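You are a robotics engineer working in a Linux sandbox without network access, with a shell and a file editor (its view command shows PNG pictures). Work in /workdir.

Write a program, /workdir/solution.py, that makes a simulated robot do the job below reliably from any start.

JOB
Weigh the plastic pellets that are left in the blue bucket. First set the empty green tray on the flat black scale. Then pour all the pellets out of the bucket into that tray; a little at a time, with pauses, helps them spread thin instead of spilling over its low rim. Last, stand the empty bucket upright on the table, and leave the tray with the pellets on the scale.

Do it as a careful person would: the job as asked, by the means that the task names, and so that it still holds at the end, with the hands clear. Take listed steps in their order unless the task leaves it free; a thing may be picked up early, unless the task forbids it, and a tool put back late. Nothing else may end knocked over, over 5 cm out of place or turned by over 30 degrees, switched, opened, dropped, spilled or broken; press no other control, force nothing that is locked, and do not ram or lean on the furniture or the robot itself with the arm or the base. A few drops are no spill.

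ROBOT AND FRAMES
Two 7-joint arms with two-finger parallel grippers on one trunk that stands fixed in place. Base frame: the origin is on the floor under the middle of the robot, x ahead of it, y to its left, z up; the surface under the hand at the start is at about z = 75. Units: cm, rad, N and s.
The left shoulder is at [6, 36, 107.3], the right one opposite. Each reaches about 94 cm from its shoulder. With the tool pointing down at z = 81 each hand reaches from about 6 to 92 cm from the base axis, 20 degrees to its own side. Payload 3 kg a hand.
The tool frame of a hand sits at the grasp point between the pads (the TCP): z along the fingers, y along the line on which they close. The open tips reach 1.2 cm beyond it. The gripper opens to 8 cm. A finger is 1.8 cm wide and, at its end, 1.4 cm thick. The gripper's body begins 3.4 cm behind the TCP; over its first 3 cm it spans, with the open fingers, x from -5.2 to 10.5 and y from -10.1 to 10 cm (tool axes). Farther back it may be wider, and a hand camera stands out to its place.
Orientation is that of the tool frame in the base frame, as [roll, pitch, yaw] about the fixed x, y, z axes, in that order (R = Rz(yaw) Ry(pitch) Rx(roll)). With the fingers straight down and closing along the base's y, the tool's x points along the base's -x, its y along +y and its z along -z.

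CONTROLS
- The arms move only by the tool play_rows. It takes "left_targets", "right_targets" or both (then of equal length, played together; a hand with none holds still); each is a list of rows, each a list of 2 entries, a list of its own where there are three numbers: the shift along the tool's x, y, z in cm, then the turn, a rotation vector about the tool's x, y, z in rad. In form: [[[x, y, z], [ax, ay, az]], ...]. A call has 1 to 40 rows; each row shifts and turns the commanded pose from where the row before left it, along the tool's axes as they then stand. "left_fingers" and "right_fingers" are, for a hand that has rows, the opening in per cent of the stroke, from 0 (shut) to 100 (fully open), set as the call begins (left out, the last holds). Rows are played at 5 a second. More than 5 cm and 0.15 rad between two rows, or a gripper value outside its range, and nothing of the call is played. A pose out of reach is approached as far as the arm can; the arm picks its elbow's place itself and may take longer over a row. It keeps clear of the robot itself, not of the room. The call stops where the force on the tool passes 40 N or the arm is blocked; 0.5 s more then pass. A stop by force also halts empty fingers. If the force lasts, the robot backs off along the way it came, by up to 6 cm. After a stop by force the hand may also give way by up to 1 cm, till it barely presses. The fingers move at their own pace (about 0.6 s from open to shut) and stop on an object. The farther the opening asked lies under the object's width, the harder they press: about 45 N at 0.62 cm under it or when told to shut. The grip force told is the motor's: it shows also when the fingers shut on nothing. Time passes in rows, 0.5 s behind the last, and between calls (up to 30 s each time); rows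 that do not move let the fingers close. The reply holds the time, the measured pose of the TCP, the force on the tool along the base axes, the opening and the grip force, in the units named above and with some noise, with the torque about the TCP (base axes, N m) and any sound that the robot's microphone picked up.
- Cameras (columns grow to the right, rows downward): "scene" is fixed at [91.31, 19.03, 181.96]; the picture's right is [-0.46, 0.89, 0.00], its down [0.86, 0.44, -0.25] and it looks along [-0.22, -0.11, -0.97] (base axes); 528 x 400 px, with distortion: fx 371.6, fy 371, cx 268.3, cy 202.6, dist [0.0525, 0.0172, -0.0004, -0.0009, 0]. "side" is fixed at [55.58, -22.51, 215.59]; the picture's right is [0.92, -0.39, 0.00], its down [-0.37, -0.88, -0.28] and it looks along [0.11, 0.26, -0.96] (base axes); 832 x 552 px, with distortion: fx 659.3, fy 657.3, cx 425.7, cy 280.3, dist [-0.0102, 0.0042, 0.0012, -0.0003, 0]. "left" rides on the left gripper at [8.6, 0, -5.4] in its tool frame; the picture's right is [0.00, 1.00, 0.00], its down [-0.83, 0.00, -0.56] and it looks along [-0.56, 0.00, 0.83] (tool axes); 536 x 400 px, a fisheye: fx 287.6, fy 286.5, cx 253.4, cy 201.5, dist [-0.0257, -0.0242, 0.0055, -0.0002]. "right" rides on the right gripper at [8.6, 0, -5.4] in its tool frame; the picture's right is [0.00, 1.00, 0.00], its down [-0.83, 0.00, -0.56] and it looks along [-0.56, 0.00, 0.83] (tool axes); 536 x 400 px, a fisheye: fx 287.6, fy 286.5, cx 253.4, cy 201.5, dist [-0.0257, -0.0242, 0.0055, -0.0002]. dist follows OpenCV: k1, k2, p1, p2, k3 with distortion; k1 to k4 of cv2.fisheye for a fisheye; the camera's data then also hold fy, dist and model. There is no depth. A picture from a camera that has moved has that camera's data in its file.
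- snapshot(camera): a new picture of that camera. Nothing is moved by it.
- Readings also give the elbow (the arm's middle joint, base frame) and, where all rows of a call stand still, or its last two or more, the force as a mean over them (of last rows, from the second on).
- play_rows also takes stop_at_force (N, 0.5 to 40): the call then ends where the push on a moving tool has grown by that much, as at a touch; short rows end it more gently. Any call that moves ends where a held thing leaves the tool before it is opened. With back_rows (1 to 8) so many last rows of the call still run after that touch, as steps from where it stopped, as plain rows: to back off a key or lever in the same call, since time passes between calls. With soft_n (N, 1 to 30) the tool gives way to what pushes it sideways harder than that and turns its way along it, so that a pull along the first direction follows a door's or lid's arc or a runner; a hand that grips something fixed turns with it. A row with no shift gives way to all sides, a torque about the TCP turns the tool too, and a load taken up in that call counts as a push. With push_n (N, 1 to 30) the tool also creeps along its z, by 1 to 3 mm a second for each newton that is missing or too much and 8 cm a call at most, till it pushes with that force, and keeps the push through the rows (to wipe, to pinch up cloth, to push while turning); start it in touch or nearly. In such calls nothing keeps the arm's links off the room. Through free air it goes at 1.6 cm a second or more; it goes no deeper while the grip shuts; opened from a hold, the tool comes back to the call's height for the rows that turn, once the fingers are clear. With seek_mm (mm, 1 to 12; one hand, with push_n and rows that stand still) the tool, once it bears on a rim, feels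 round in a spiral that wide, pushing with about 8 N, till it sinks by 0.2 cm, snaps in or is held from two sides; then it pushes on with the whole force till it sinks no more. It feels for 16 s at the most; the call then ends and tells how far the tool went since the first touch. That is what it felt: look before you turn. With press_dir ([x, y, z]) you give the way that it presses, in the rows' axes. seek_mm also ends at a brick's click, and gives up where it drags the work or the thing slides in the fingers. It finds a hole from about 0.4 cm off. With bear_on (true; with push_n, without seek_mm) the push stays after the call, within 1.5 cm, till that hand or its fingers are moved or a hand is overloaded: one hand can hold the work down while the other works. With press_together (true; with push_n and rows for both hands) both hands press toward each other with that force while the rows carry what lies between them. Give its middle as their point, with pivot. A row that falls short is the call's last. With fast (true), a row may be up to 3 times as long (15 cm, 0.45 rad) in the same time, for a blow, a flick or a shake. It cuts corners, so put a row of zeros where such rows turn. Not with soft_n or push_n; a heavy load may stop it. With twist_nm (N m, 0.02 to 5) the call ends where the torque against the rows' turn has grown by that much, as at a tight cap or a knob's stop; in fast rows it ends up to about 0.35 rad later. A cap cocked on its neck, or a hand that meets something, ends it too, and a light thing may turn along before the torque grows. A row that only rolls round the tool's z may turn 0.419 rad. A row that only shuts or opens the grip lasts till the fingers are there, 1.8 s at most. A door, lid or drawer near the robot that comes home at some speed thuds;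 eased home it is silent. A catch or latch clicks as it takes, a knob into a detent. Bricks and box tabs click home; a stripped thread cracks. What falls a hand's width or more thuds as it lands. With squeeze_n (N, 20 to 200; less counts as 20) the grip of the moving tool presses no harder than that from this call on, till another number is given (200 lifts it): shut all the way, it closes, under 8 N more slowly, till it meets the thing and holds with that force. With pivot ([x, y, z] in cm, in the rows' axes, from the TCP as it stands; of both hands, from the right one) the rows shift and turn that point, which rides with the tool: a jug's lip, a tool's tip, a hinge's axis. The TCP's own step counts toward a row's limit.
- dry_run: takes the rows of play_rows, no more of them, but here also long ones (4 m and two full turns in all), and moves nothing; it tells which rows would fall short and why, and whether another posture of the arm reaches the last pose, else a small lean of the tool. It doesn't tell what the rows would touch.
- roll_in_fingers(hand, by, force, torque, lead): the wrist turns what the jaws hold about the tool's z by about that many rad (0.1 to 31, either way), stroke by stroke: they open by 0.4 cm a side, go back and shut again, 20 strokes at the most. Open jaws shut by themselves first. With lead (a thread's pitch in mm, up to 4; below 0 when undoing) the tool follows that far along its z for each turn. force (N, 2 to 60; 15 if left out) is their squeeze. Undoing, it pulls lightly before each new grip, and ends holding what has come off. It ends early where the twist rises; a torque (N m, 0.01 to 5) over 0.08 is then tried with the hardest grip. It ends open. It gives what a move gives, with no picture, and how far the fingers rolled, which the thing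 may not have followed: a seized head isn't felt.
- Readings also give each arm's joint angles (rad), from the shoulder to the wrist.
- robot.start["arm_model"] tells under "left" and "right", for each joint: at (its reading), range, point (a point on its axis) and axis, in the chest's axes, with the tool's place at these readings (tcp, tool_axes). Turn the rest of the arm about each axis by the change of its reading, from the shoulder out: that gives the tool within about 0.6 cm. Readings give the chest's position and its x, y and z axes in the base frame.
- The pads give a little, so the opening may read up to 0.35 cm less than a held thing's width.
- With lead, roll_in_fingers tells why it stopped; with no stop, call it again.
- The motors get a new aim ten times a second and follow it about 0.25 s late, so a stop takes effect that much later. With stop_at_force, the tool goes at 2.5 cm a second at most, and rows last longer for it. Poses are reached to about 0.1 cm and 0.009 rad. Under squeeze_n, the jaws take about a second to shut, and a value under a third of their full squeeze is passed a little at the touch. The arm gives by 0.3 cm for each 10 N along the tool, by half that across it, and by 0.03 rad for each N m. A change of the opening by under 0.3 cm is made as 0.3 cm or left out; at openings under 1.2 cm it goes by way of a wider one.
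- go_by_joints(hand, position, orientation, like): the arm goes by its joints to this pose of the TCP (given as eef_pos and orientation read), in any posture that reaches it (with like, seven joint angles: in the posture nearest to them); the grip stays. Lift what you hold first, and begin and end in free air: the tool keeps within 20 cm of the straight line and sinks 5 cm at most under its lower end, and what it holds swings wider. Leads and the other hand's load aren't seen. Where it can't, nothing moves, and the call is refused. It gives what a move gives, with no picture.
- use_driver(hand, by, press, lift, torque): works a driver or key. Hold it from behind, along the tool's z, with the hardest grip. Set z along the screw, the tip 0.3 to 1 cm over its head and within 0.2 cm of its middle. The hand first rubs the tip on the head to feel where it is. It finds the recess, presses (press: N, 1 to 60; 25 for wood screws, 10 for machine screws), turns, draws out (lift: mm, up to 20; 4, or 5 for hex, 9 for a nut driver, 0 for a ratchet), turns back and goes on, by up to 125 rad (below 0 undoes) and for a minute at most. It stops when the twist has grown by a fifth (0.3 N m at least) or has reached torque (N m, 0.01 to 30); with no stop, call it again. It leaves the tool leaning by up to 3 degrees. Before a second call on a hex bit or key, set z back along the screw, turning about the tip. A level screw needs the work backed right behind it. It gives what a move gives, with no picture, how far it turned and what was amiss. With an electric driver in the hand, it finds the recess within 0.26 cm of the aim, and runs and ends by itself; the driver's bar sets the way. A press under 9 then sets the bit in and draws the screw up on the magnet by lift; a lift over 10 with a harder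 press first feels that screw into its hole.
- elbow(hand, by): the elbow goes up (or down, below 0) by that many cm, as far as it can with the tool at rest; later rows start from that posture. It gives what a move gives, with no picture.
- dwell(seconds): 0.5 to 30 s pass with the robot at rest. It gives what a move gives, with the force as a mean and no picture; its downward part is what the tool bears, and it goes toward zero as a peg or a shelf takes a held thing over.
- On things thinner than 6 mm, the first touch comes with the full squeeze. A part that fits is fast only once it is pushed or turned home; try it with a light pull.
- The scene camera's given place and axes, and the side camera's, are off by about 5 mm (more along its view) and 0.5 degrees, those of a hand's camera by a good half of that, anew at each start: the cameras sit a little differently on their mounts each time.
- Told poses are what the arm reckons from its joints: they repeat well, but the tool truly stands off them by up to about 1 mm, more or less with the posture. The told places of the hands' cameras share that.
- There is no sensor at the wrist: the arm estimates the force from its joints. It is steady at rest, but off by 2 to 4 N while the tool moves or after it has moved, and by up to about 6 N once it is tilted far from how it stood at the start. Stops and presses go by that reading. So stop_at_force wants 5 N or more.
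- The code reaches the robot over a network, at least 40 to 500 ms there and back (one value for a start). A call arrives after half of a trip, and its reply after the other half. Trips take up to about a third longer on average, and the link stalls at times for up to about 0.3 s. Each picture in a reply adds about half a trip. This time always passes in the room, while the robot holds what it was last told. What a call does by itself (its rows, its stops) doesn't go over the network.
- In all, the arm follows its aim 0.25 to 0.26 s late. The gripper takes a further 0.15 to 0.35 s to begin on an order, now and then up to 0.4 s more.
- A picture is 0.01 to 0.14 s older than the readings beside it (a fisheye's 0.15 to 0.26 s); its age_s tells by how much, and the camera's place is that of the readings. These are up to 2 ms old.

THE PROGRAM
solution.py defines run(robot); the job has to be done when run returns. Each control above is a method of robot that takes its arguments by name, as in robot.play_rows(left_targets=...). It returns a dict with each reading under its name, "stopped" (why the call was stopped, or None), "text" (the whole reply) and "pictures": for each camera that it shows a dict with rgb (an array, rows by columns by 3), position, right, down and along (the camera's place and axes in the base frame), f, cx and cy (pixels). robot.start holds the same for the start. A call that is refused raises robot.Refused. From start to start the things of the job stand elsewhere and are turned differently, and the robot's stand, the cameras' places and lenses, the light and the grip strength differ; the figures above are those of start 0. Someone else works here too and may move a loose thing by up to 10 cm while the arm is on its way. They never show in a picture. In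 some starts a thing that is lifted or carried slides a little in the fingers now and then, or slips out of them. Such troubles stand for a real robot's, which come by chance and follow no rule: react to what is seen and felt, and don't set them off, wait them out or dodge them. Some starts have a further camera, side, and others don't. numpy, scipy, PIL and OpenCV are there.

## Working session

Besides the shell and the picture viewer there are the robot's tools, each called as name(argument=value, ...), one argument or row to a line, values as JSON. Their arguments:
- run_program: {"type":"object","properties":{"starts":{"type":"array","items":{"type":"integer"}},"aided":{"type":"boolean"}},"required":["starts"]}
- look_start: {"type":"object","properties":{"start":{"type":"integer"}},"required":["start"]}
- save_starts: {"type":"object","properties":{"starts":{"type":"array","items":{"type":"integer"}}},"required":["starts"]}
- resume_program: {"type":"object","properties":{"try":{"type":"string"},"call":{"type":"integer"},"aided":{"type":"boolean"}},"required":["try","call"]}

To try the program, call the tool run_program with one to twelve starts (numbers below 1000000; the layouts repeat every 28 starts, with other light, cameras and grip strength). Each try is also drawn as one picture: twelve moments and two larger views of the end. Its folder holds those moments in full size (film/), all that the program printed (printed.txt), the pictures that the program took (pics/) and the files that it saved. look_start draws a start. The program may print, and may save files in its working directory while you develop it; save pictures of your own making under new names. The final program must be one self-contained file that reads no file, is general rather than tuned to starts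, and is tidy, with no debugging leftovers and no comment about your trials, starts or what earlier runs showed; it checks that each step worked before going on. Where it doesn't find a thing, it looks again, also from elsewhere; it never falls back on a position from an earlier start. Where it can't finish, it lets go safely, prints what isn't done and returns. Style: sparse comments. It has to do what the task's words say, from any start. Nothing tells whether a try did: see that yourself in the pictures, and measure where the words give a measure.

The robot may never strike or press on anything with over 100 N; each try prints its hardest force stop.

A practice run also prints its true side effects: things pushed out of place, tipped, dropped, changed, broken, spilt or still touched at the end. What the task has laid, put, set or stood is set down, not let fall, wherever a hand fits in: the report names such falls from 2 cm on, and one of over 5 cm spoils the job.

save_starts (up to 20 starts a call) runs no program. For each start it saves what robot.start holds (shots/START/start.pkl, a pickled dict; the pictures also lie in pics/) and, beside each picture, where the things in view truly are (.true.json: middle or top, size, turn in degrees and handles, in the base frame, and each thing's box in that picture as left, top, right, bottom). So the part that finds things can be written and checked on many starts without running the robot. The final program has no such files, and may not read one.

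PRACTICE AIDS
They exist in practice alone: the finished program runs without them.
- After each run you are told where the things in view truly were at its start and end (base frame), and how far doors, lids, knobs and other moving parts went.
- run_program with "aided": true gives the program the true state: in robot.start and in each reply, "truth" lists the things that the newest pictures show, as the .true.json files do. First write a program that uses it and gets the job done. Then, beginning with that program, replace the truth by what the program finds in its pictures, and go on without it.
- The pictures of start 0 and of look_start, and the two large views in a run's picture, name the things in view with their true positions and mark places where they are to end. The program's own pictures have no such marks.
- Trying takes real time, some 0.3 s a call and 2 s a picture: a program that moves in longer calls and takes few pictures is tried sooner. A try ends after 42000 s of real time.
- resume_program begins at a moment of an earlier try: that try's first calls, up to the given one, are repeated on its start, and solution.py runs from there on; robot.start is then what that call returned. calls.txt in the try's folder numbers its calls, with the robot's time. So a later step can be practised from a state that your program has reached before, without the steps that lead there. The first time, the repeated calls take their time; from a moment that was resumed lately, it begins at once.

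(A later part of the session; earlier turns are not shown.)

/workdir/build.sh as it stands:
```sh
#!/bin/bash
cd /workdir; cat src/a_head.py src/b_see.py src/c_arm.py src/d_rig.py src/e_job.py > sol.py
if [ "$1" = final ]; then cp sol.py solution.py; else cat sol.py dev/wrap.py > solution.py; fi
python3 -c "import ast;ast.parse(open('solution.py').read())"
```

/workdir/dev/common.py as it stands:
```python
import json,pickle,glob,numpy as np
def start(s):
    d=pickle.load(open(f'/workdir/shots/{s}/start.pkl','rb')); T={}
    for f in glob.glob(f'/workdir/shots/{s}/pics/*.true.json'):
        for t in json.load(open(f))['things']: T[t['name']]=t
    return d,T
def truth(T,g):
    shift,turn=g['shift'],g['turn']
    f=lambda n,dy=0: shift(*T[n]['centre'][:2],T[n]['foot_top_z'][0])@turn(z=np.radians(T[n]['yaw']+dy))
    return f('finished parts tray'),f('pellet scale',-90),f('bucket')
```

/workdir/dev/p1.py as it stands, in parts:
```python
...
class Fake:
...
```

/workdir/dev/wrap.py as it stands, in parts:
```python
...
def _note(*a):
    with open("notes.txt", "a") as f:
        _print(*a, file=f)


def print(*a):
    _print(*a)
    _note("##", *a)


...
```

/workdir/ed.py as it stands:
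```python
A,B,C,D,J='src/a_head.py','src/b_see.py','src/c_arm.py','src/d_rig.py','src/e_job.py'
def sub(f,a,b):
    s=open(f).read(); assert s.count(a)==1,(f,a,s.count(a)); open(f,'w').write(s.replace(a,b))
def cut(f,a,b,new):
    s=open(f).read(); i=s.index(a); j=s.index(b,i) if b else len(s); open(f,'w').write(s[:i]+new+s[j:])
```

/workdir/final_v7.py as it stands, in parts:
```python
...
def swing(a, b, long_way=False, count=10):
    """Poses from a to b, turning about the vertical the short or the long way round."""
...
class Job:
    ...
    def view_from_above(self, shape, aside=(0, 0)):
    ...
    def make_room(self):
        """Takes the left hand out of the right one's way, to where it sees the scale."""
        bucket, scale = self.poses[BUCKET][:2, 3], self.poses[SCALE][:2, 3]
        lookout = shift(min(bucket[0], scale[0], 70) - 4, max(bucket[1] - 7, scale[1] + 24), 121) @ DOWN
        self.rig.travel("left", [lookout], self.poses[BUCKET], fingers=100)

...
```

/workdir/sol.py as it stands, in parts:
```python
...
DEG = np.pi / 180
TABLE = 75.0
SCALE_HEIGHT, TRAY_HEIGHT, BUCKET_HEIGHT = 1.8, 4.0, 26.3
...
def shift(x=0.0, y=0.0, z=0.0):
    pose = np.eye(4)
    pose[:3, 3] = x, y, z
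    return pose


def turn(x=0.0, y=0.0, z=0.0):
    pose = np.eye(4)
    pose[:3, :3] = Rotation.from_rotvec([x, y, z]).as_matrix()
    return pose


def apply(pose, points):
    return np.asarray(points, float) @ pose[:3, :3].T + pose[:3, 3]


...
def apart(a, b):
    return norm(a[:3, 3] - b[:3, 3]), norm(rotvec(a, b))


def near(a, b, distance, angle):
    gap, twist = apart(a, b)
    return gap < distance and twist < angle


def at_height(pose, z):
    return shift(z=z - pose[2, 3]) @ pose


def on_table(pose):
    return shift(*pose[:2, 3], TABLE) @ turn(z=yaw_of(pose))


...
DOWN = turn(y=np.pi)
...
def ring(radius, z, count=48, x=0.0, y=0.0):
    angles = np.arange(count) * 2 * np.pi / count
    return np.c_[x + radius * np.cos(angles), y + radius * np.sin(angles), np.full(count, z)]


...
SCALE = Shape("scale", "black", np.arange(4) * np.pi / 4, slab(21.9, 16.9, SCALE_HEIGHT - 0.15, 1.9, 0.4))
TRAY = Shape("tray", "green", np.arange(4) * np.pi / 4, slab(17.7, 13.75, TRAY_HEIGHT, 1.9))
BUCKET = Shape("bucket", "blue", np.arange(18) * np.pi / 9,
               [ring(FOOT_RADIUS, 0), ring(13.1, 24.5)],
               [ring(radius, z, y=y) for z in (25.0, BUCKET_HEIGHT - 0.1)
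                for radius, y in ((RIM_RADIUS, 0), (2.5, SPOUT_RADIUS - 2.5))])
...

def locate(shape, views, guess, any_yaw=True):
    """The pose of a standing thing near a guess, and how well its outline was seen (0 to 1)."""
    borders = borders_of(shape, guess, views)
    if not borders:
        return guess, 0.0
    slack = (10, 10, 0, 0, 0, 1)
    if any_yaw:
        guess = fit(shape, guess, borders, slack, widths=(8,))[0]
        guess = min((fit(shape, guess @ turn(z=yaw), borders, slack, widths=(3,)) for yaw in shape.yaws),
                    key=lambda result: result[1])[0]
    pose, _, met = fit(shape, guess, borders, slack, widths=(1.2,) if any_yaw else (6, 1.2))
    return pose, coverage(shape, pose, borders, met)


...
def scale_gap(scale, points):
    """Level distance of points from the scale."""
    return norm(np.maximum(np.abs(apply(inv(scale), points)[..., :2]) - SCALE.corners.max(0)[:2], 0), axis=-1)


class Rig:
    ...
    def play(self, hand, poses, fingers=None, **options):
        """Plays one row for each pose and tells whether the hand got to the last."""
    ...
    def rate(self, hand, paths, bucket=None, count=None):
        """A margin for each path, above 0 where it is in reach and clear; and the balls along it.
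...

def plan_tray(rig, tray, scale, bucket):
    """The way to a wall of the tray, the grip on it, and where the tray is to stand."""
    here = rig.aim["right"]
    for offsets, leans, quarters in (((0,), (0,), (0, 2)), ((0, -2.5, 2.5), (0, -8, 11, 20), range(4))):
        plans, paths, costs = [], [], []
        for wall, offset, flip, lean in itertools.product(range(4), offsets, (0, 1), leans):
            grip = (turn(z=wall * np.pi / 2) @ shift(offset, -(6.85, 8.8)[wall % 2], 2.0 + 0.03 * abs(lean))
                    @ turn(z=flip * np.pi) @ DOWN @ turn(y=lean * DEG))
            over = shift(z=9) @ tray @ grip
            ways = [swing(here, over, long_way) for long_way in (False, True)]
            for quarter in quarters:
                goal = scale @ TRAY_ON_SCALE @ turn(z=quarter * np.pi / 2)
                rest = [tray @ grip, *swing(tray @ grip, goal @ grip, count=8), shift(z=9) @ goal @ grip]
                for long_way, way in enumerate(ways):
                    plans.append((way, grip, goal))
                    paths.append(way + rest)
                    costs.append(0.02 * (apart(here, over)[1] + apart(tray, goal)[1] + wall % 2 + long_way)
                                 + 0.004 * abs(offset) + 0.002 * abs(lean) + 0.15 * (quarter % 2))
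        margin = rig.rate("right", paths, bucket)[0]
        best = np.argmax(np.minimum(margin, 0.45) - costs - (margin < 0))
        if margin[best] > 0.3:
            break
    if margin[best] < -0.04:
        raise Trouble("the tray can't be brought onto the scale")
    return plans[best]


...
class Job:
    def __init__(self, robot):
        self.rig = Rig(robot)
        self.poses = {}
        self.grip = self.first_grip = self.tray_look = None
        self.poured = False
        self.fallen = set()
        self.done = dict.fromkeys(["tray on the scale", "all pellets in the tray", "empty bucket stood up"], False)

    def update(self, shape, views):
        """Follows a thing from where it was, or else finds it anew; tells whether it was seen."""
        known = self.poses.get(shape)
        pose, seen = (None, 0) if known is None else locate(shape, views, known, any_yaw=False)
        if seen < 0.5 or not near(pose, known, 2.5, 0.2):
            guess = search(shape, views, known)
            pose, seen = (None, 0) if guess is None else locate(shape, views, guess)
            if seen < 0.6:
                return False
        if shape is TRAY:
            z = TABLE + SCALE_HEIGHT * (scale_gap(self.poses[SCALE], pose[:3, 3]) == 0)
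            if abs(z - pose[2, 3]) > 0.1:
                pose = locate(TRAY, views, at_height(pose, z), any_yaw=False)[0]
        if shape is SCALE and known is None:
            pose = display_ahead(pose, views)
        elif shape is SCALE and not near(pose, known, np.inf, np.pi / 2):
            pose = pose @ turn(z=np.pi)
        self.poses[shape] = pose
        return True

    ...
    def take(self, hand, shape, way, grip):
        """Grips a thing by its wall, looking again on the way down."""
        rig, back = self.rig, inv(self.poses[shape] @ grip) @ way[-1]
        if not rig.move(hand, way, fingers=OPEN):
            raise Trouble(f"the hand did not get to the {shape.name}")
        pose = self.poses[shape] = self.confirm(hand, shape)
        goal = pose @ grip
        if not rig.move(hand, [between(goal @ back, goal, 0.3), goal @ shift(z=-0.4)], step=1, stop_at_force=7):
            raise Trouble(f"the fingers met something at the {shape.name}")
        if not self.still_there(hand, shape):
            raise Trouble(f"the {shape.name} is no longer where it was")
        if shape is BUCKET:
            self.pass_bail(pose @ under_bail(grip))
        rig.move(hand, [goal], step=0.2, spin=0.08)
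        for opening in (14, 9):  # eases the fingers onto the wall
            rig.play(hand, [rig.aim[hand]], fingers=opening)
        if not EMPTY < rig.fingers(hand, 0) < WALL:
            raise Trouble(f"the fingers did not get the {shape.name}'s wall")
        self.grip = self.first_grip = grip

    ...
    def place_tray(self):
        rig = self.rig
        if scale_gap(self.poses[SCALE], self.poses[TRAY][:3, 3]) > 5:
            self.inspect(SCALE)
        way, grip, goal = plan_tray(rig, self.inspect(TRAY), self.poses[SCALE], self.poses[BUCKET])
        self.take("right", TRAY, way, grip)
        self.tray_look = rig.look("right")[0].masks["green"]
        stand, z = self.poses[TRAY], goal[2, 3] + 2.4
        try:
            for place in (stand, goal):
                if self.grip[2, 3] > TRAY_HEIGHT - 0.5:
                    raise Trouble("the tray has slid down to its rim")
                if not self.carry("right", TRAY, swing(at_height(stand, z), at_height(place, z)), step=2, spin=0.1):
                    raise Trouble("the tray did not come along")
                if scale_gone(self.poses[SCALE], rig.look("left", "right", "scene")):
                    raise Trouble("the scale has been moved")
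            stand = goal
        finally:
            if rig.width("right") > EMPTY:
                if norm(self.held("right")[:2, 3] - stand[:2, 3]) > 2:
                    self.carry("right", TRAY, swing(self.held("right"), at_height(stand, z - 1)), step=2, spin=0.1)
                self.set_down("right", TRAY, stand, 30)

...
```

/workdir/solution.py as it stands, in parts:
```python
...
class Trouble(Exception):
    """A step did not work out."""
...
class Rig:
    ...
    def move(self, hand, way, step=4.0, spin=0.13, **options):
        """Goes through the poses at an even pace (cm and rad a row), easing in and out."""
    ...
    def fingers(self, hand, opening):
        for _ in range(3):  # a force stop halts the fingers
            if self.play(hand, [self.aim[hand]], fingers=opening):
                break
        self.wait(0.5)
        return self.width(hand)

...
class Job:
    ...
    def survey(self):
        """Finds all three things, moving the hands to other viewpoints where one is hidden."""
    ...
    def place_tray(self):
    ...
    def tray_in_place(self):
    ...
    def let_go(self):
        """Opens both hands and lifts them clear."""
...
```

```bash
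cd /workdir && d=runs/078_start7046; sed -n 48,64p $d/log.txt | grep -v snapshot | cut -c1-140; sed -n 85,94p $d/log.txt | grep -v snapshot | cut -c1-140; echo; sed -n 54,62p runs/078_start7042/log.txt | cut -c1-140; echo; grep -h -B1 -A4 "plan_tray: .*2.5" runs/*/notes.txt | grep -E "plan_tray|take" | cut -c1-100 | head -20
```

```text
48 play_rows {'left_targets': 12, 'stop_at_force': 7} 65.7 [59.63, 18.31, 98.91] [-2.4, -1.1, 0.6] [0.3, -0.27, 0.29] 5.99 0.1 [0.3, 0.145, 
49 dwell {'seconds': 0.5} 66.8
53 play_rows {'left_targets': 8} 69.5 [59.65, 18.32, 98.62] [0.9, 0.1, 0.5] [0.38, -0.01, 0.19] 5.99 0.1 [0.41, 0.185, 0.031, 2.077, -0.574,
54 play_rows {'left_targets': 1, 'left_fingers': 20} 71.5 [59.65, 18.32, 98.63] [0.7, -0.1, 0.3] [0.36, -0.02, 0.2] 1.66 0.0 [0.41, 0.185, 0
55 dwell {'seconds': 0.5} 72.5
56 play_rows {'left_targets': 7} 74.6 [59.71, 18.33, 98.49] [-1.4, -2.7, -0.3] [0.33, -0.23, 0.13] 1.66 0.4 [0.295, 0.152, 0.054, 2.11, -0.1
57 play_rows {'left_targets': 1, 'left_fingers': 14} 75.8 [59.71, 18.33, 98.44] [-1.2, -1.7, -1.0] [0.3, -0.07, 0.1] 1.15 0.9 [0.295, 0.154,
58 play_rows {'left_targets': 1, 'left_fingers': 9} 76.8 [59.74, 18.36, 98.52] [-1.1, -0.9, 0.2] [0.2, 0.0, 0.1] 0.78 3.9 [0.295, 0.152, 0.0
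59 play_rows {'left_targets': 1, 'left_fingers': 0} 82.4 [59.74, 18.36, 98.52] [-1.1, -1.2, 0.2] [0.19, 0.0, 0.09] 0.74 4.1 [0.295, 0.152, 0
60 dwell {'seconds': 0.5} 83.5
61 play_rows {'left_targets': 1, 'left_fingers': 100} 85.1 [59.66, 18.37, 98.49] [-0.5, -0.9, 0.2] [0.25, 0.08, 0.36] 7.99 0.1 [0.297, 0.15,
62 dwell {'seconds': 0.5} 86.2
63 play_rows {'left_targets': 7} 88.2 [59.69, 18.35, 108.3] [-0.7, -2.4, -1.3] [0.45, -0.09, 0.18] 7.99 0.2 [0.293, 0.044, 0.061, 1.986, -0.
64 dwell {'seconds': 0.5} 89.3
85 play_rows {'left_targets': 8} 115.0 [59.66, 18.5, 98.66] [0.2, -0.1, 0.9] [0.04, 0.06, 0.1] 5.99 0.1 [0.391, 0.183, 0.047, 2.077, -0.565,
86 play_rows {'left_targets': 1, 'left_fingers': 20} 116.7 [59.66, 18.5, 98.62] [-0.2, -0.7, 0.0] [0.08, -0.02, 0.09] 1.63 0.4 [0.391, 0.183
87 dwell {'seconds': 0.5} 117.8
88 play_rows {'left_targets': 7} 119.8 [59.67, 18.54, 98.48] [-1.4, -0.5, -1.8] [-0.12, -0.12, 0.17] 1.63 0.2 [0.278, 0.15, 0.066, 2.112, -0
89 play_rows {'left_targets': 1, 'left_fingers': 14} 120.8 [59.65, 18.5, 98.44] [-1.7, -0.6, -1.1] [-0.06, -0.25, 0.07] 1.15 2.3 [0.278, 0.1
90 play_rows {'left_targets': 1, 'left_fingers': 9} 122.9 [59.66, 18.52, 98.45] [-2.1, -0.5, -1.6] [-0.03, -0.36, -0.02] 1.11 0.5 [0.279, 0.
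91 play_rows {'left_targets': 1, 'left_fingers': 0} 123.7 [59.67, 18.52, 98.43] [-1.0, 0.7, -1.2] [0.24, -0.11, -0.01] 0.41 29.1 [0.279, 0.1
92 dwell {'seconds': 0.5} 124.8
93 play_rows {'left_targets': 19} 129.2 [64.65, 29.6, 109.0] [-2.0, 0.6, -4.9] [-0.42, -0.05, 0.21] 0.41 29.6 [0.04, 0.194, -0.021, 1.758, 0
94 dwell {'seconds': 0.5} 130.3

54 play_rows {'left_targets': 1, 'left_fingers': 20} 89.6 [64.81, 23.32, 98.63] [-1.3, 0.5, 2.7] [0.06, -0.02, -0.09] 1.64 0.0 [0.272, 0.26,
55 dwell {'seconds': 0.5} 90.8
56 play_rows {'left_targets': 7} 93.0 [64.83, 23.34, 98.4] [-0.4, -0.8, 0.9] [0.13, 0.09, 0.08] 1.65 0.0 [0.136, 0.248, 0.11, 1.981, -0.19, 
57 play_rows {'left_targets': 1, 'left_fingers': 14} 94.1 [64.86, 23.37, 98.43] [-1.1, 0.5, 0.4] [0.08, -0.17, -0.08] 0.96 5.0 [0.134, 0.246
58 play_rows {'left_targets': 1, 'left_fingers': 9} 95.2 [64.85, 23.36, 98.39] [-1.1, -1.3, 0.0] [0.28, -0.17, -0.2] 0.73 0.4 [0.136, 0.246,
59 play_rows {'left_targets': 1, 'left_fingers': 0} 96.3 [64.84, 23.33, 98.37] [-2.5, -1.0, 1.0] [-0.03, -0.25, 0.0] 0.39 41.4 [0.134, 0.246
60 dwell {'seconds': 0.5} 97.5
61 play_rows {'left_targets': 19} 102.0 [69.85, 34.23, 109.07] [-2.0, 0.6, -5.9] [-0.1, 0.25, -0.16] 0.39 40.6 [-0.127, 0.368, 0.091, 1.51, 
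62 dwell {'seconds': 0.5} 103.2

[7 12s] plan_tray: [-2.5 -6.8  2.2] [-0.99  0.   -0.14] goal yaw -24
[15 24s] take: tray [ 62.8 -28.   77. ] yaw 0 tilt 0.0 ERR [-0.1 -0.   0. ] -1 tilt 0 w 0.3 g 36.0
[7 12s] plan_tray: [-8.8  2.5  2.6] [-0.   -0.94  0.34] goal yaw 88
[17 30s] take: tray [ 67.8 -27.8  77. ] yaw 0 tilt 0.0 ERR [-0.  -0.3  0. ] -3 tilt 0 w 0.46 g 27.3
[7 12s] plan_tray: [-8.8  2.5  2.6] [-0.   -0.94  0.34] goal yaw 95
[27 43s] plan_tray: [-8.8  2.5  2.6] [-0.   -0.94  0.34] goal yaw 95
[37 60s] take: tray [ 73.6 -22.2  77. ] yaw 1 tilt 0.0 ERR [-0.1 -0.6  0. ] -3 tilt 0 w 0.49 g 25.3
[7 12s] plan_tray: [-2.5 -6.8  2.2] [-0.99  0.   -0.14] goal yaw -27
[17 26s] take: tray [ 73.1 -23.4  77. ] yaw 0 tilt 0.0 ERR [0.1 0.  0. ] 0 tilt 0 w 0.29 g 31.9
[7 10s] plan_tray: [-2.5 -6.8  2.2] [-0.99  0.   -0.14] goal yaw -24
[17 22s] take: tray [ 62.9 -28.3  77. ] yaw -0 tilt 0.0 ERR [ 0.  -0.1  0. ] -1 tilt 0 w 0.3 g 41.7
[7 13s] plan_tray: [-8.8 -2.5  2.2] [-0.   -0.99 -0.14] goal yaw 2
[17 33s] take: tray [ 68.1 -22.8  77. ] yaw -0 tilt 0.0 ERR [0.1 0.2 0. ] -0 tilt 0 w 0.37 g 26.7
[7 12s] plan_tray: [-8.8  2.5  2.6] [-0.   -0.94  0.34] goal yaw 87
[17 30s] take: tray [ 68.1 -27.9  77. ] yaw -0 tilt 0.0 ERR [-0.2 -0.6  0. ] -4 tilt 0 w 0.53 g 42.8
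[7 14s] plan_tray: [-8.8 -2.5  2.2] [-0.   -0.99 -0.14] goal yaw 2
[18 36s] take: tray [ 68.1 -22.7  77. ] yaw -0 tilt 0.0 ERR [-0.   0.4  0. ] -0 tilt 0 w 0.37 g 27.0
[47 86s] plan_tray: [-8.8 -2.5  2.2] [-0.   -0.99 -0.14] goal yaw 2
[58 108s] take: tray [79.1  7.9 78.8] yaw -23 tilt 0.0 ERR [-0.   0.2  0. ] -0 tilt 0 w 0.37 g 27.4
[7 11s] plan_tray: [-8.8  2.5  2.6] [-0.   -0.94  0.34] goal yaw 95
```

```bash
cd /workdir && python3 - <<'E'
from ed import *
sub(J,'''        for opening in (14, 9):  # eases the fingers onto the wall
            rig.play(hand, [rig.aim[hand]], fingers=opening)
''','')
sub(B,'''def locate(shape, views, guess, any_yaw=True):
''','''def locate(shape, views, guess, any_yaw=True, slack=(10, 10, 0, 0, 0, 1)):
''')
sub(B,'''    slack = (10, 10, 0, 0, 0, 1)
''','')
sub(J,'''    def update(self, shape, views):
''','''    def measure(self, shape, views, guess, any_yaw=True):
        """Locates a thing; the tray may stand on the table or on the scale, or lean on the scale's edge."""
        pose, seen = locate(shape, views, guess, any_yaw)
        if shape is not TRAY:
            return pose, seen
        level, scale = on_table(pose), self.poses[SCALE]
        if not scale_gap(scale, apply(level, ring(3, 0))).any():
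            level = shift(z=SCALE_HEIGHT) @ level
        elif not scale_gap(scale, apply(level, list(itertools.product(range(-9, 10), range(-7, 8), [0])))).all():
            return locate(TRAY, views, shift(z=SCALE_HEIGHT / 2) @ level, False, (3, 3, 0.8, 0.15, 0.15, 0.3))
        return (pose, seen) if near(pose, level, 0.1, 0.01) else locate(TRAY, views, level, any_yaw=False)

    def update(self, shape, views):
''')
sub(J,'''else locate(shape, views, known, any_yaw=False)
''','''else self.measure(shape, views, known, any_yaw=False)
''')
sub(J,'''if guess is None else locate(shape, views, guess)
''','''if guess is None else self.measure(shape, views, guess)
''')
sub(J,'''        if shape is TRAY:
            z = TABLE + SCALE_HEIGHT * (scale_gap(self.poses[SCALE], pose[:3, 3]) == 0)
            if abs(z - pose[2, 3]) > 0.1:
                pose = locate(TRAY, views, at_height(pose, z), any_yaw=False)[0]
''','')
sub(J,'''def plan_tray(rig, tray, scale, bucket):
    """The way to a wall of the tray, the grip on it, and where the tray is to stand."""
''','''def room_under_tips(hand, scale):
    """How far the open fingers' tips are above the table or the scale."""
    tips = apply(hand, [(0, 4, 1.2), (0, -4, 1.2)])
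    return np.min(tips[:, 2] - TABLE - SCALE_HEIGHT * (scale_gap(scale, tips) < 1.5))


def plan_tray(rig, tray, scale, bucket, tried):
    """The way to a wall of the tray, a grip on it that was not tried too often, and where the tray is to stand."""
''')
sub(J,'''            grip = (turn(z=wall * np.pi / 2) @ shift(offset, -(6.85, 8.8)[wall % 2], 2.0 + 0.03 * abs(lean))
                    @ turn(z=flip * np.pi) @ DOWN @ turn(y=lean * DEG))
            over = shift(z=9) @ tray @ grip
''','''            place = (0.6 * offset, -8.8) if wall % 2 else (offset, -6.85)
            grip = (turn(z=wall * np.pi / 2) @ shift(*place, 2.0 + 0.03 * abs(lean))
                    @ turn(z=flip * np.pi) @ DOWN @ turn(y=lean * DEG))
            cost = (0.02 * (wall % 2) + 0.004 * abs(offset) + 0.002 * abs(lean)
                    + max(0.6 - room_under_tips(tray @ grip, scale), 0)
                    + 0.03 * sum(near(tray @ grip, pose, 4, 0.6) for pose in tried) ** 2)
            over = shift(z=9) @ tray @ grip
''')
sub(J,'''                    costs.append(0.02 * (apart(here, over)[1] + apart(tray, goal)[1] + wall % 2 + long_way)
                                 + 0.004 * abs(offset) + 0.002 * abs(lean) + 0.15 * (quarter % 2))
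        margin = rig.rate("right", paths, bucket)[0]
        best = np.argmax(np.minimum(margin, 0.45) - costs - (margin < 0))
''','''                    costs.append(cost + 0.02 * (apart(here, over)[1] + apart(tray, goal)[1] + long_way)
                                 + 0.15 * (quarter % 2))
        margin = rig.rate("right", paths, bucket)[0]
        best = np.argmax(np.minimum(margin, 0.45) - costs - 9 * (margin < 0))
''')
sub(J,'''        self.fallen = set()
''','''        self.fallen, self.tried = set(), []
''')
sub(J,'''self.poses[SCALE], self.poses[BUCKET])
        self.take("right", TRAY, way, grip)
''','''self.poses[SCALE], self.poses[BUCKET], self.tried)
        self.tried.append(self.poses[TRAY] @ grip)
        self.take("right", TRAY, way, grip)
''')
E
./build.sh; awk 'length>120' sol.py; cat pl.sh; sed -n 70,200p dev/wrap.py; grep -n plan_tray dev/*.py | cut -c1-160
```

```text
(python3 dev/p1.py 0 > /tmp/o1 & python3 dev/p1.py 1 > /tmp/o2; wait; sort -n /tmp/o1 /tmp/o2 | sed -E 's/^([0-9]+) [^|]*\|[^]]*\] -?[0-9]+ -?[0-9]+/\1:/; s/ watch ([0-9]+) [^F]*/ w\1 /' | tr -s ' ' | tr '\n' ';')
            t0 = _time.process_time()
            before = (a[0].grip, dict(a[0].poses)) if owner is Job else None
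            try:
                r = old(*a, **k)
            finally:
                if name in ("see_grip", "confirm", "still_there", "bucket_empty", "tray_in_place"):
                    j = a[0]
                    with open("rec.pkl", "ab") as f:
                        _pickle.dump(dict(n=P.n, name=name, args=[getattr(x, "name", x) for x in a[1:]], grip=before[0], truth=dict(_T),
                                          poses={s.name: p for s, p in before[1].items()}, after={s.name: p for s, p in j.poses.items()},
                                          hands={h: j.rig.pose(h) for h in j.rig.arms}, width={h: j.rig.width(h) for h in j.rig.arms},
                                          views={c: v.raw for c, v in j.rig.views.items()}), f)
            dt = _time.process_time() - t0
            s = show(r, *a, **k)
            if s:
                _note(f"[{P.n} {P.t:.0f}s] {name}: {s}" + (f" cpu {dt:.0f}" if dt > 2.5 else ""))
            return r
        owner.__setitem__(name, new) if isinstance(owner, dict) else setattr(owner, name, new)

    def raw(r, v, p, g=1):
        v.raw = dict(p, gains=g, rgb=cv2.imencode(".png", np.asarray(p["rgb"], np.uint8))[1])

    def bail(j, hand, sh):
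        t = _T.get("bucket handle")
        return f" bail {np.round(apply(inv(j.rig.pose(hand)), t['centre']), 1)}" if t and sh is BUCKET else ""

    cov = [0]
    hook(View, "__init__", raw)
    hook(G, "coverage", lambda r, *a: cov.__setitem__(0, round(r, 2)))
    hook(Job, "update", lambda r, j, sh, *a, **k: (_cmp(sh, j.poses[sh]) if r else sh.name + " unseen") + f" cov {cov[0]}")
    hook(Job, "confirm", lambda r, j, hand, sh, *a: _cmp(sh, r) + f" cov {cov[0]}")
    hook(Job, "take", lambda r, j, hand, sh, *a: _cmp(sh, j.poses[sh]) + f" w {j.rig.width(hand)} g {j.rig.reading[hand + '_grip_force']}" + bail(j, hand, sh))
    hook(Job, "see_grip", lambda r, j, hand, sh, *a: _cmp(sh, j.held(hand)) + f" cov {cov[0]} w {j.rig.width(hand)} grip {np.round(j.grip[:3, 3], 1)}" + (f" {np.round(rotvec(POUR_GRIP, j.grip) / DEG)}" if sh is BUCKET else "") + bail(j, hand, sh))
    hook(Job, "still_there", lambda r, *a: "")
    hook(G, "mismatch", lambda r, *a: f"{r:.3f}")
    hook(Job, "set_down", lambda r, j, hand, sh, *a: "")
    hook(Job, "bucket_empty", lambda r, *a: "")
    hook(Job, "tray_in_place", lambda r, *a: "")
    hook(G, "plan_tray", lambda r, *a: f"{np.round(r[1][:3, 3], 1)} {np.round(r[1][:3, 0], 2)} goal yaw {yaw_of(r[2]) / DEG:.0f}")
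    hook(G, "plan_pour", lambda r, *a: str(r and (np.round(r[0][1][:2, 3], 1), r[0][2], round(r[0][3] / DEG), r[0][4])))
    hook(G, "plan_turn", lambda r, *a: f"{np.round(r[1][:3, 3], 1)} to {np.round(r[2][:2, 3], 1)} {yaw_of(r[2]) / DEG:.0f}")
    hook(G, "pellets_in_bucket", lambda r, *a: str(r))
    hook(G, "pellets_in_tray", lambda r, *a: f"{r:.2f}")
    _run(P)
dev/p1.py:24:        way,grip,goal=plan_tray(rig,tray,scale,B); o+=['|',grip[:3,3],round(np.arccos(-grip[2,2])/DEG),round(yaw_of(goal)/DEG)]
dev/wrap.py:108:    hook(G, "plan_tray", lambda r, *a: f"{np.round(r[1][:3, 3], 1)} {np.round(r[1][:3, 0], 2)} goal yaw {yaw_of(r[2]) / DEG:.0f}")
```

```bash
cd /workdir && sed -i 's/plan_tray(rig,tray,scale,B)/plan_tray(rig,tray,scale,B,[])/' dev/p1.py && sed -n 1,26p dev/p1.py
```

```text
import sys,time; sys.path.insert(0,'dev'); sys.path.insert(0,'.')
from common import *
from sol import *
np.set_printoptions(precision=1,suppress=True,linewidth=200)
class Fake:
    class Refused(Exception): pass
    def __init__(s,d):
        s.start=d; s.r=dict(d); s.arms={h:Arm(d,h) for h in('left','right')}
    def play_rows(s,**k):
        h='left' if 'left_targets' in k else 'right'; q=np.array([s.r[h+'_joint angles']])
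        T=shift(*s.r[h+'_eef_pos']); T[:3,:3]=Rotation.from_euler('xyz',s.r[h+'_orientation']).as_matrix()
        assert len(k[h+'_targets'])<=40
        for d,w in k[h+'_targets']:
            assert norm(d)<5 and norm(w)<0.15,(d,w)
            T=T@shift(*d)@turn(*w); q,_=s.arms[h].solve(q,T[None])
        R,p,_=s.arms[h].forward(q); s.r=dict(s.r); s.r[h+'_joint angles']=q[0]; s.r[h+'_eef_pos']=p[0,7]; s.r[h+'_orientation']=Rotation.from_matrix(R[0]).as_euler('xyz'); return s.r
    def go_by_joints(s,**k): raise Trouble('joints')
def test(s,jit=None):
    d,T=start(s); tray,scale,B=truth(T,globals()); t0=time.time()
    if jit: tray,scale,B=jit(tray,scale,B)
    j=Job(Fake(d)); rig=j.rig; rig.look=lambda *a:None; j.poses={TRAY:tray,SCALE:scale,BUCKET:B}; o=[s,scale[:2,3],B[:2,3],round(yaw_of(B)/DEG)]
    try:
        j.make_room(); j.view_from_above(SCALE); j.view_from_above(TRAY)
        way,grip,goal=plan_tray(rig,tray,scale,B,[]); o+=['|',grip[:3,3],round(np.arccos(-grip[2,2])/DEG),round(yaw_of(goal)/DEG)]
        assert rig.move('right',way+[tray@grip]+[p@grip for p in swing(tray,goal)]+[shift(z=9.5)@goal@grip]),'tray'
        j.poses[TRAY]=goal; j.view_from_above(TRAY); j.view_from_above(BUCKET)
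```

```bash
cd /workdir && sed -n 1,17p dev/p1.py > dev/p6.py && cat >> dev/p6.py <<'E'
import final_v7 as old
def slk(rig,plan,tray,B):
    way,grip,goal=plan
    return rig.rate('right',[way+[tray@grip,*swing(tray@grip,goal@grip,count=8),shift(z=9)@goal@grip]],B)[0][0]
for s in range(int(sys.argv[1]),28,2):
    d,T=start(s); tray,scale,B=truth(T,globals())
    j=Job(Fake(d)); rig=j.rig; rig.look=lambda *a:None; j.poses={TRAY:tray,SCALE:scale,BUCKET:B}
    j.make_room(); j.view_from_above(SCALE); j.view_from_above(TRAY)
    a=old.plan_tray(rig,tray,scale,B); tried=[]; o=[]
    for k in range(4):
        b=plan_tray(rig,tray,scale,B,tried); tried.append(tray@b[1]); o.append(b)
    same=np.allclose(a[1],o[0][1])
    print(s,'=' if same else (a[1][:3,3],o[0][1][:3,3]),f'{slk(rig,a,tray,B):.2f}:',*[f'{slk(rig,b,tray,B):.2f}' for b in o],flush=True)
E
python3 dev/p6.py 0 > /tmp/o1 & python3 dev/p6.py 1 > /tmp/o2; wait; sort -n /tmp/o1 /tmp/o2 | tr '\n' ';'
```

```text
0 = 0.62: 0.62 0.62 0.69 0.69;1 = 0.81: 0.81 0.81 0.93 0.93;2 = 0.92: 0.92 0.92 0.84 0.56;3 = 0.81: 0.81 0.81 0.53 0.53;4 = 0.60: 0.60 0.88 0.60 0.88;5 = 0.55: 0.55 0.55 0.56 0.45;6 = 1.01: 1.01 0.82 1.01 0.82;7 (array([-8.8, -2.5,  2. ]), array([-8.8,  0. ,  2.2])) 0.46: 0.48 0.39 0.48 0.46;8 = 0.95: 0.95 0.95 0.81 0.45;9 = 0.41: 0.41 0.41 0.38 0.39;10 = 0.83: 0.83 0.89 0.83 0.89;11 = 0.75: 0.75 0.85 0.75 0.85;12 = 0.40: 0.40 0.40 0.39 0.39;13 = 0.94: 0.94 0.94 0.58 0.58;14 (array([-8.8,  2.5,  2.6]), array([-8.8,  1.5,  2.6])) 0.52: 0.44 0.44 0.30 0.30;15 = 0.99: 0.99 0.73 0.99 0.73;16 = 0.69: 0.69 0.42 0.69 0.81;17 = 0.58: 0.58 0.58 0.76 0.71;18 = 0.81: 0.81 0.81 0.71 0.60;19 = 0.48: 0.48 0.48 0.78 0.63;20 (array([-8.8, -2.5,  2.2]), array([-2.5, -6.8,  2.2])) 0.45: 0.40 0.40 0.42 0.43;21 = 0.80: 0.80 0.80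 0.79 0.68;22 = 0.53: 0.53 0.53 0.53 0.53;23 = 0.63: 0.63 0.63 0.91 0.52;24 (array([-8.8,  2.5,  2.6]), array([-8.8,  1.5,  2.6])) 0.52: 0.44 0.44 0.29 0.44;25 = 0.99: 0.99 0.83 0.99 0.83;26 = 0.88: 0.88 0.88 0.70 0.74;27 = 0.85: 0.85 0.85 0.56 0.60;
```

```bash
cd /workdir && ./build.sh && cat > dev/t_lean.py <<'E'


def _run(robot):
    job = Job(robot); rig = job.rig
    rng = np.random.default_rng(int(abs(robot.start["right_eef_pos"][0]) * 100))

    def tray_part():
        for _ in range(6):
            try:
                job.survey(); job.make_room()
                if not job.tray_in_place():
                    job.place_tray()
                    if not job.tray_in_place():
                        raise Trouble("not well")
                return print("ok")
            except Trouble as t:
                print("over:", t); job.let_go()
        print("FAILED")
    tray_part()
    for gap in (0.7, 2.5, 5.0, 8.5):
        scale = job.poses[SCALE]
        way, grip, goal = plan_tray(rig, job.poses[TRAY], scale, job.poses[BUCKET], [])
        try:
            job.take("right", TRAY, way, grip)
        except Trouble as t:
            print("setup", t); job.let_go(); tray_part(); continue
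        a = rng.uniform(-0.6, 0.6); p = job.poses[TRAY] @ turn(z=rng.uniform(-0.3, 0.3) * (gap < 8))
        while scale_gap(scale, p[:3, 3]) < gap or (gap > 8 and scale_gap(scale, apply(p, list(itertools.product(range(-9, 10), range(-7, 8), [0])))).min() < 1):
            p = shift(0.1 * np.sin(a), -0.1 * np.cos(a)) @ p
        rig.move("right", [shift(z=1) @ job.poses[TRAY] @ grip, shift(z=1) @ p @ grip], step=2)
        rig.fingers("right", 40); job.poses[TRAY] = on_table(goal); job.fallen.add(TRAY); job.let_go()
        _note("---- gap", gap)
        tray_part()
E
cat dev/t_lean.py >> solution.py
```

```text
(no output)
```

run_program(
  starts=[10,2],
  aided=true,
)

```text
start 10: the program ran to its end; ended at 339 s after 287 calls; force stops 0; side effects: none; picture: runs/079_start10/film.png
truly, at the start (base frame, cm): finished parts tray middle [68.0, -23.0, 77.0], turned 0.0 degrees; pellet scale middle [55.5, 1.9, 75.9], turned 16.0 degrees; bucket middle [70.0, 35.0, 88.2], turned 0.0 degrees; aisle row first table top top [139.0, 7.0, 75.0], turned 0.0 degrees; bucket handle middle [70.0, 21.7, 98.8], turned to 93.0 degrees (shut 93.0, open -93.0); pellet scale tare button middle [63.1, -4.9, 76.9], slid to -0.0 (shut 0.0, open 0.2)
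truly, at the end (base frame, cm): finished parts tray middle [55.2, 3.4, 78.8], turned 106.0 degrees; pellet scale middle [55.5, 1.9, 75.9], turned 16.0 degrees; bucket middle [70.0, 35.0, 88.2], turned 0.0 degrees; aisle row first table top top [139.0, 7.0, 75.0], turned 0.0 degrees; pellet scale tare button middle [63.1, -4.9, 76.9], slid to -0.0 (shut 0.0, open 0.2); bucket handle middle [70.0, 21.7, 98.8], turned to 93.0 degrees (shut 93.0, open -93.0)
truly, parts that move: bucket handle turns from 93 (shut) to -93 (open) degrees: 93 at the start, 93 to 93 on the way, 93 at the end; pellet scale tare button slides from 0 (shut) to 2 (open) mm: -0 at the start, -0 to 0.6 on the way, -0 at the end
ok
over: the tray is no longer where it was
ok
  !![121] heard: click
ok
  !![221] heard: click
ok
ok

start 2: the program ran to its end; ended at 461 s after 330 calls; force stops 0; side effects: none; picture: runs/079_start2/film.png
truly, at the start (base frame, cm): finished parts tray middle [73.0, -28.0, 77.0], turned 0.0 degrees; pellet scale middle [65.7, 3.0, 75.9], turned 73.0 degrees; bucket middle [75.0, 30.0, 88.2], turned 0.0 degrees; aisle row first table top top [144.0, 2.0, 75.0], turned 0.0 degrees; bucket handle middle [75.0, 16.7, 98.8], turned to 93.0 degrees (shut 93.0, open -93.0); pellet scale tare button middle [75.5, 5.8, 76.9], slid to -0.0 (shut 0.0, open 0.2)
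truly, at the end (base frame, cm): finished parts tray middle [63.7, 3.4, 78.8], turned -16.0 degrees; pellet scale middle [65.7, 3.0, 75.9], turned 73.0 degrees; bucket middle [75.0, 30.0, 88.2], turned 0.0 degrees; aisle row first table top top [144.0, 2.0, 75.0], turned 0.0 degrees; bucket handle middle [75.0, 16.7, 98.8], turned to 93.0 degrees (shut 93.0, open -93.0); pellet scale tare button middle [75.5, 5.8, 76.9], slid to -0.0 (shut 0.0, open 0.2)
truly, parts that move: bucket handle turns from 93 (shut) to -93 (open) degrees: 93 at the start, 93 to 93 on the way, 93 at the end; pellet scale tare button slides from 0 (shut) to 2 (open) mm: -0 at the start, -0 to -0 on the way, -0 at the end
  !![21] stopped in row 5 (right hand): the held thing left the tool; the commanded pose is now the measured one
over: the tray slipped out of the fingers
ok
ok
ok
ok
  !![283] stopped in row 5 (right hand): the held thing left the tool; the commanded pose is now the measured one
over: the tray slipped out of the fingers
ok
```

```bash
cd /workdir && ./build.sh final; for d in $(ls -d runs/* | tail -2); do echo $d; sed -n '/---- gap/,$p' $d/notes.txt | grep -E -- "----|update: tray|confirm|take|##" | sed -E 's/^\[[0-9]+ [0-9]+s\] //; s/tray \[[^]]*\] yaw -?[0-9]+//' | cut -c1-90; done
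```

```text
runs/079_start10
---- gap 0.7
update:  tilt 10.2 ERR [-0.1 -0.1  0. ] -1 tilt 10 cov 0.88
update:  tilt 10.7 ERR [-0.2 -0.2  0.4] -1 tilt 10 cov 1.0
## over: the tray is no longer where it was
update:  tilt 0.0 ERR [-0.2 -0.2  0. ] -0 tilt 0 cov 1.0
update:  tilt 0.0 ERR [-0.  -0.3  0. ] -0 tilt 0 cov 1.0
confirm:  tilt 0.0 ERR [ 0.4 -0.5  0. ] 0 tilt 0 cov 0.79
take:  tilt 0.0 ERR [0.4 0.  0. ] 0 tilt 0 w 0.38 g 32.1
update:  tilt 0.0 ERR [-0.  -0.5  0. ] -1 tilt 0 cov 1.0
## ok
confirm:  tilt 0.0 ERR [-0.  -0.3  0. ] -0 tilt 0 cov 0.92
take:  tilt 0.0 ERR [-0.  0.  0.] 1 tilt 0 w 0.38 g 32.1
##   !![121] heard: click
---- gap 2.5
update:  tilt 8.8 ERR [-0.1 -0.1 -0.1] -0 tilt 8 cov 0.92
update:  tilt 8.0 ERR [-0.2 -0.2  0.3] -0 tilt 8 cov 1.0
confirm:  tilt 8.0 ERR [-0.3 -0.2  0.3] -1 tilt 8 cov 0.79
take:  tilt 8.0 ERR [-0.2 -0.1  0.3] 0 tilt 8 w 0.38 g 32.2
update:  tilt 0.0 ERR [-0.1 -0.5  0. ] 0 tilt 0 cov 1.0
## ok
confirm:  tilt 0.0 ERR [-0.1 -0.2  0. ] 0 tilt 0 cov 0.92
take:  tilt 0.0 ERR [-0.1 -0.1  0. ] 0 tilt 0 w 0.38 g 32.0
---- gap 5.0
update:  tilt 6.3 ERR [ 0.2 -0.1 -0. ] -2 tilt 7 cov 1.0
update:  tilt 7.0 ERR [-0.  -0.2  0.3] -1 tilt 7 cov 1.0
confirm:  tilt 7.0 ERR [ 0.2 -0.4  0.3] -0 tilt 7 cov 0.96
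take:  tilt 7.0 ERR [0.1 0.  0.3] -0 tilt 7 w 0.38 g 31.6
##   !![221] heard: click
update:  tilt 0.0 ERR [-0.  -0.3 -0.1] -0 tilt 1 cov 1.0
## ok
confirm:  tilt 0.0 ERR [ 0.  -0.1 -0.1] -0 tilt 1 cov 0.92
take:  tilt 0.0 ERR [-0.1 -0.  -0.1] -0 tilt 1 w 0.38 g 31.9
---- gap 8.5
update:  tilt 0.0 ERR [ 0.1 -0.1  0. ] -1 tilt 0 cov 0.96
update:  tilt 0.0 ERR [-0.  -0.2  0. ] -1 tilt 0 cov 1.0
confirm:  tilt 0.0 ERR [0.4 0.1 0. ] -1 tilt 0 cov 0.96
take:  tilt 0.0 ERR [-0.  0.  0.] -1 tilt 0 w 0.3 g 31.7
update:  tilt 0.0 ERR [-0.1 -0.4  0. ] -1 tilt 0 cov 1.0
## ok
runs/079_start2
---- gap 0.7
update:  tilt 11.3 ERR [-0.4  0.1  0.1] 1 tilt 12 cov 1.0
update:  tilt 11.4 ERR [-0.5 -0.1  0.2] 1 tilt 12 cov 1.0
confirm:  tilt 11.4 ERR [-0.3 -0.5  0.1] 1 tilt 12 cov 0.88
take:  tilt 11.4 ERR [-0.3 -0.4 -0.1] -0 tilt 12 w 0.38 g 24.9
update:  tilt 0.0 ERR [-0.5 -0.2  0. ] 1 tilt 0 cov 1.0
## ok
confirm:  tilt 0.0 ERR [-0.4 -0.1  0. ] 0 tilt 0 cov 0.96
take:  tilt 0.0 ERR [-0.4  0.   0. ] 0 tilt 0 w 0.3 g 25.3
---- gap 2.5
update:  tilt 9.2 ERR [-0.3 -0.  -0. ] -0 tilt 9 cov 1.0
update:  tilt 13.2 ERR [-0.5 -0.   0.3] -0 tilt 9 cov 1.0
confirm:  tilt 13.2 ERR [-0.2 -0.6  0.1] -0 tilt 9 cov 0.88
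take:  tilt 13.2 ERR [-0.1 -0.7  0.1] -0 tilt 9 w 0.38 g 24.5
update:  tilt 0.0 ERR [-0.5 -0.2  0. ] 1 tilt 0 cov 1.0
## ok
confirm:  tilt 0.0 ERR [-0.4 -0.   0. ] 0 tilt 0 cov 0.96
take:  tilt 0.0 ERR [-0.4  0.1  0. ] 0 tilt 0 w 0.3 g 24.5
---- gap 5.0
update:  tilt 7.5 ERR [-0.3  0.1  0. ] -0 tilt 8 cov 1.0
update:  tilt 7.9 ERR [-0.5 -0.1  0.2] 0 tilt 8 cov 1.0
confirm:  tilt 7.9 ERR [-0.6  0.1  0.2] 0 tilt 8 cov 0.96
take:  tilt 7.9 ERR [-0.6  0.2  0.2] 0 tilt 8 w 0.3 g 24.8
update:  tilt 0.0 ERR [-0.6 -0.2  0. ] 0 tilt 0 cov 0.96
## ok
confirm:  tilt 0.0 ERR [-0.5 -0.   0. ] 0 tilt 0 cov 0.96
take:  tilt 0.0 ERR [-0.4  0.1  0. ] 0 tilt 0 w 0.3 g 25.4
---- gap 8.5
update:  tilt 0.0 ERR [-0.4 -0.   0. ] 0 tilt 0 cov 1.0
update:  tilt 0.0 ERR [-0.5 -0.1  0. ] 0 tilt 0 cov 1.0
confirm:  tilt 0.0 ERR [-0.4 -0.   0. ] 0 tilt 0 cov 0.96
take:  tilt 0.0 ERR [-0.4  0.1  0. ] 0 tilt 0 w 0.3 g 25.4
##   !![283] stopped in row 5 (right hand): the held thing left the tool; the commanded po
## over: the tray slipped out of the fingers
update:  tilt 0.0 ERR [-0.3 -0.   0. ] 0 tilt 0 cov 1.0
update:  tilt 0.0 ERR [-0.4 -0.   0. ] 0 tilt 0 cov 1.0
confirm:  tilt 0.0 ERR [-0.4  0.1  0. ] 0 tilt 0 cov 0.96
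take:  tilt 0.0 ERR [-0.4  0.2  0. ] 0 tilt 0 w 0.3 g 25.0
update:  tilt 0.0 ERR [-0.5 -0.2  0. ] -0 tilt 0 cov 1.0
## ok
```

```bash
cd /workdir && d=runs/079_start10; sed -n 206,226p $d/log.txt | grep -v -E "snapshot|dwell" | cut -c1-130; sed -n '/---- gap 5/,/---- gap 8/p' $d/notes.txt | grep -v bucket | cut -c1-150 | head -14; grep "update: scale" $d/notes.txt | cut -c1-120
```

```text
206 play_rows {'right_targets': 5} 244.3 [59.65, -23.32, 77.34] [0.2, -1.2, 0.1] [0.07, -0.16, 0.12] 5.97 0.0 [-0.035, 0.571, 0.23
207 play_rows {'right_targets': 1, 'right_fingers': 0} 245.5 [59.65, -23.32, 77.34] [0.2, -1.1, 0.1] [-0.02, -0.17, 0.11] 0.38 31.
211 play_rows {'right_targets': 4} 249.3 [59.67, -23.3, 80.16] [0.0, -0.8, -2.3] [-0.08, 0.0, -0.13] 0.38 32.3 [-0.042, 0.504, 0.2
216 play_rows {'right_targets': 10} 253.6 [58.44, -8.5, 81.27] [0.8, -1.1, 0.0] [-0.01, -0.08, 0.08] 0.38 32.2 [0.34, 0.539, 0.138
221 play_rows {'right_targets': 12, 'stop_at_force': 8} 258.2 [58.5, -8.51, 79.18] [-0.1, -2.4, 0.8] [0.27, -0.16, 0.02] 0.38 32.0
222 play_rows {'right_targets': 1, 'right_fingers': 30} 259.4 [58.49, -8.52, 79.17] [-0.5, -1.1, -0.4] [0.19, -0.08, 0.02] 2.38 0.
224 play_rows {'right_targets': 6} 262.3 [58.36, -8.51, 88.63] [-0.3, -0.3, -1.8] [-0.05, -0.02, -0.13] 2.38 0.1 [0.323, 0.386, 0.
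225 play_rows {'right_targets': 8, 'right_fingers': 100} 264.7 [52.57, -5.96, 100.56] [1.3, -1.5, -1.3] [0.17, 0.11, 0.05] 7.97 0.
---- gap 5.0
[190 223s] update: tray [ 55.8 -15.2  78.1] yaw 114 tilt 6.3 ERR [ 0.2 -0.1 -0. ] -2 tilt 7 cov 1.0
[194 230s] update: scale [55.6  1.7 75.9] yaw -74 tilt 0.0 ERR [ 0.1 -0.2  0. ] -0 tilt 0 cov 0.88
[197 233s] update: tray [ 55.6 -15.3  78.4] yaw 115 tilt 7.0 ERR [-0.  -0.2  0.3] -1 tilt 7 cov 1.0
[197 233s] plan_tray: [-8.8  0.   2. ] [ 0.  1. -0.] goal yaw 106
[200 237s] confirm: tray [ 55.8 -15.5  78.4] yaw 116 tilt 7.0 ERR [ 0.2 -0.4  0.3] -0 tilt 7 cov 0.96
[205 242s] mismatch: 0.000
[208 247s] take: tray [ 55.8 -15.5  78.4] yaw 116 tilt 7.0 ERR [0.1 0.  0.3] -0 tilt 7 w 0.38 g 31.6
[213 250s] see_grip: tray [ 55.8 -15.5  81.3] yaw 116 tilt 7.3 ERR [0.  0.  0.4] -0 tilt 7 cov 0.92 w 0.38 grip [-8.8  0.   2. ]
[218 255s] see_grip: tray [56.1 -0.  81.3] yaw 106 tilt 0.5 ERR [0.1 0.1 0.3] -0 tilt 2 cov 0.92 w 0.38 grip [-8.8  0.   2. ]
##   !![221] heard: click
  !![221] stopped in row 12 (right hand): the force on the tool changed by as much as was asked; the commanded pose now 
[227 266s] update: tray [56.  -0.4 78.8] yaw 106 tilt 0.0 ERR [-0.  -0.3 -0.1] -0 tilt 1 cov 1.0
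## ok
[0 0s] update: scale [55.5  1.8 75.9] yaw -74 tilt 0.0 ERR [ 0.  -0.1  0. ] -0 tilt 0 cov 1.0
[4 8s] update: scale [55.8  1.6 75.9] yaw -74 tilt 0.0 ERR [ 0.3 -0.3  0. ] -0 tilt 0 cov 1.0
[74 90s] update: scale [55.7  1.6 75.9] yaw -74 tilt 0.0 ERR [ 0.2 -0.3  0. ] -0 tilt 0 cov 1.0
[194 230s] update: scale [55.6  1.7 75.9] yaw -74 tilt 0.0 ERR [ 0.1 -0.2  0. ] -0 tilt 0 cov 0.88
[253 297s] update: scale [55.7  1.7 75.9] yaw 105 tilt 0.0 ERR [ 0.2 -0.2  0. ] 179 tilt 0 cov 1.0
```

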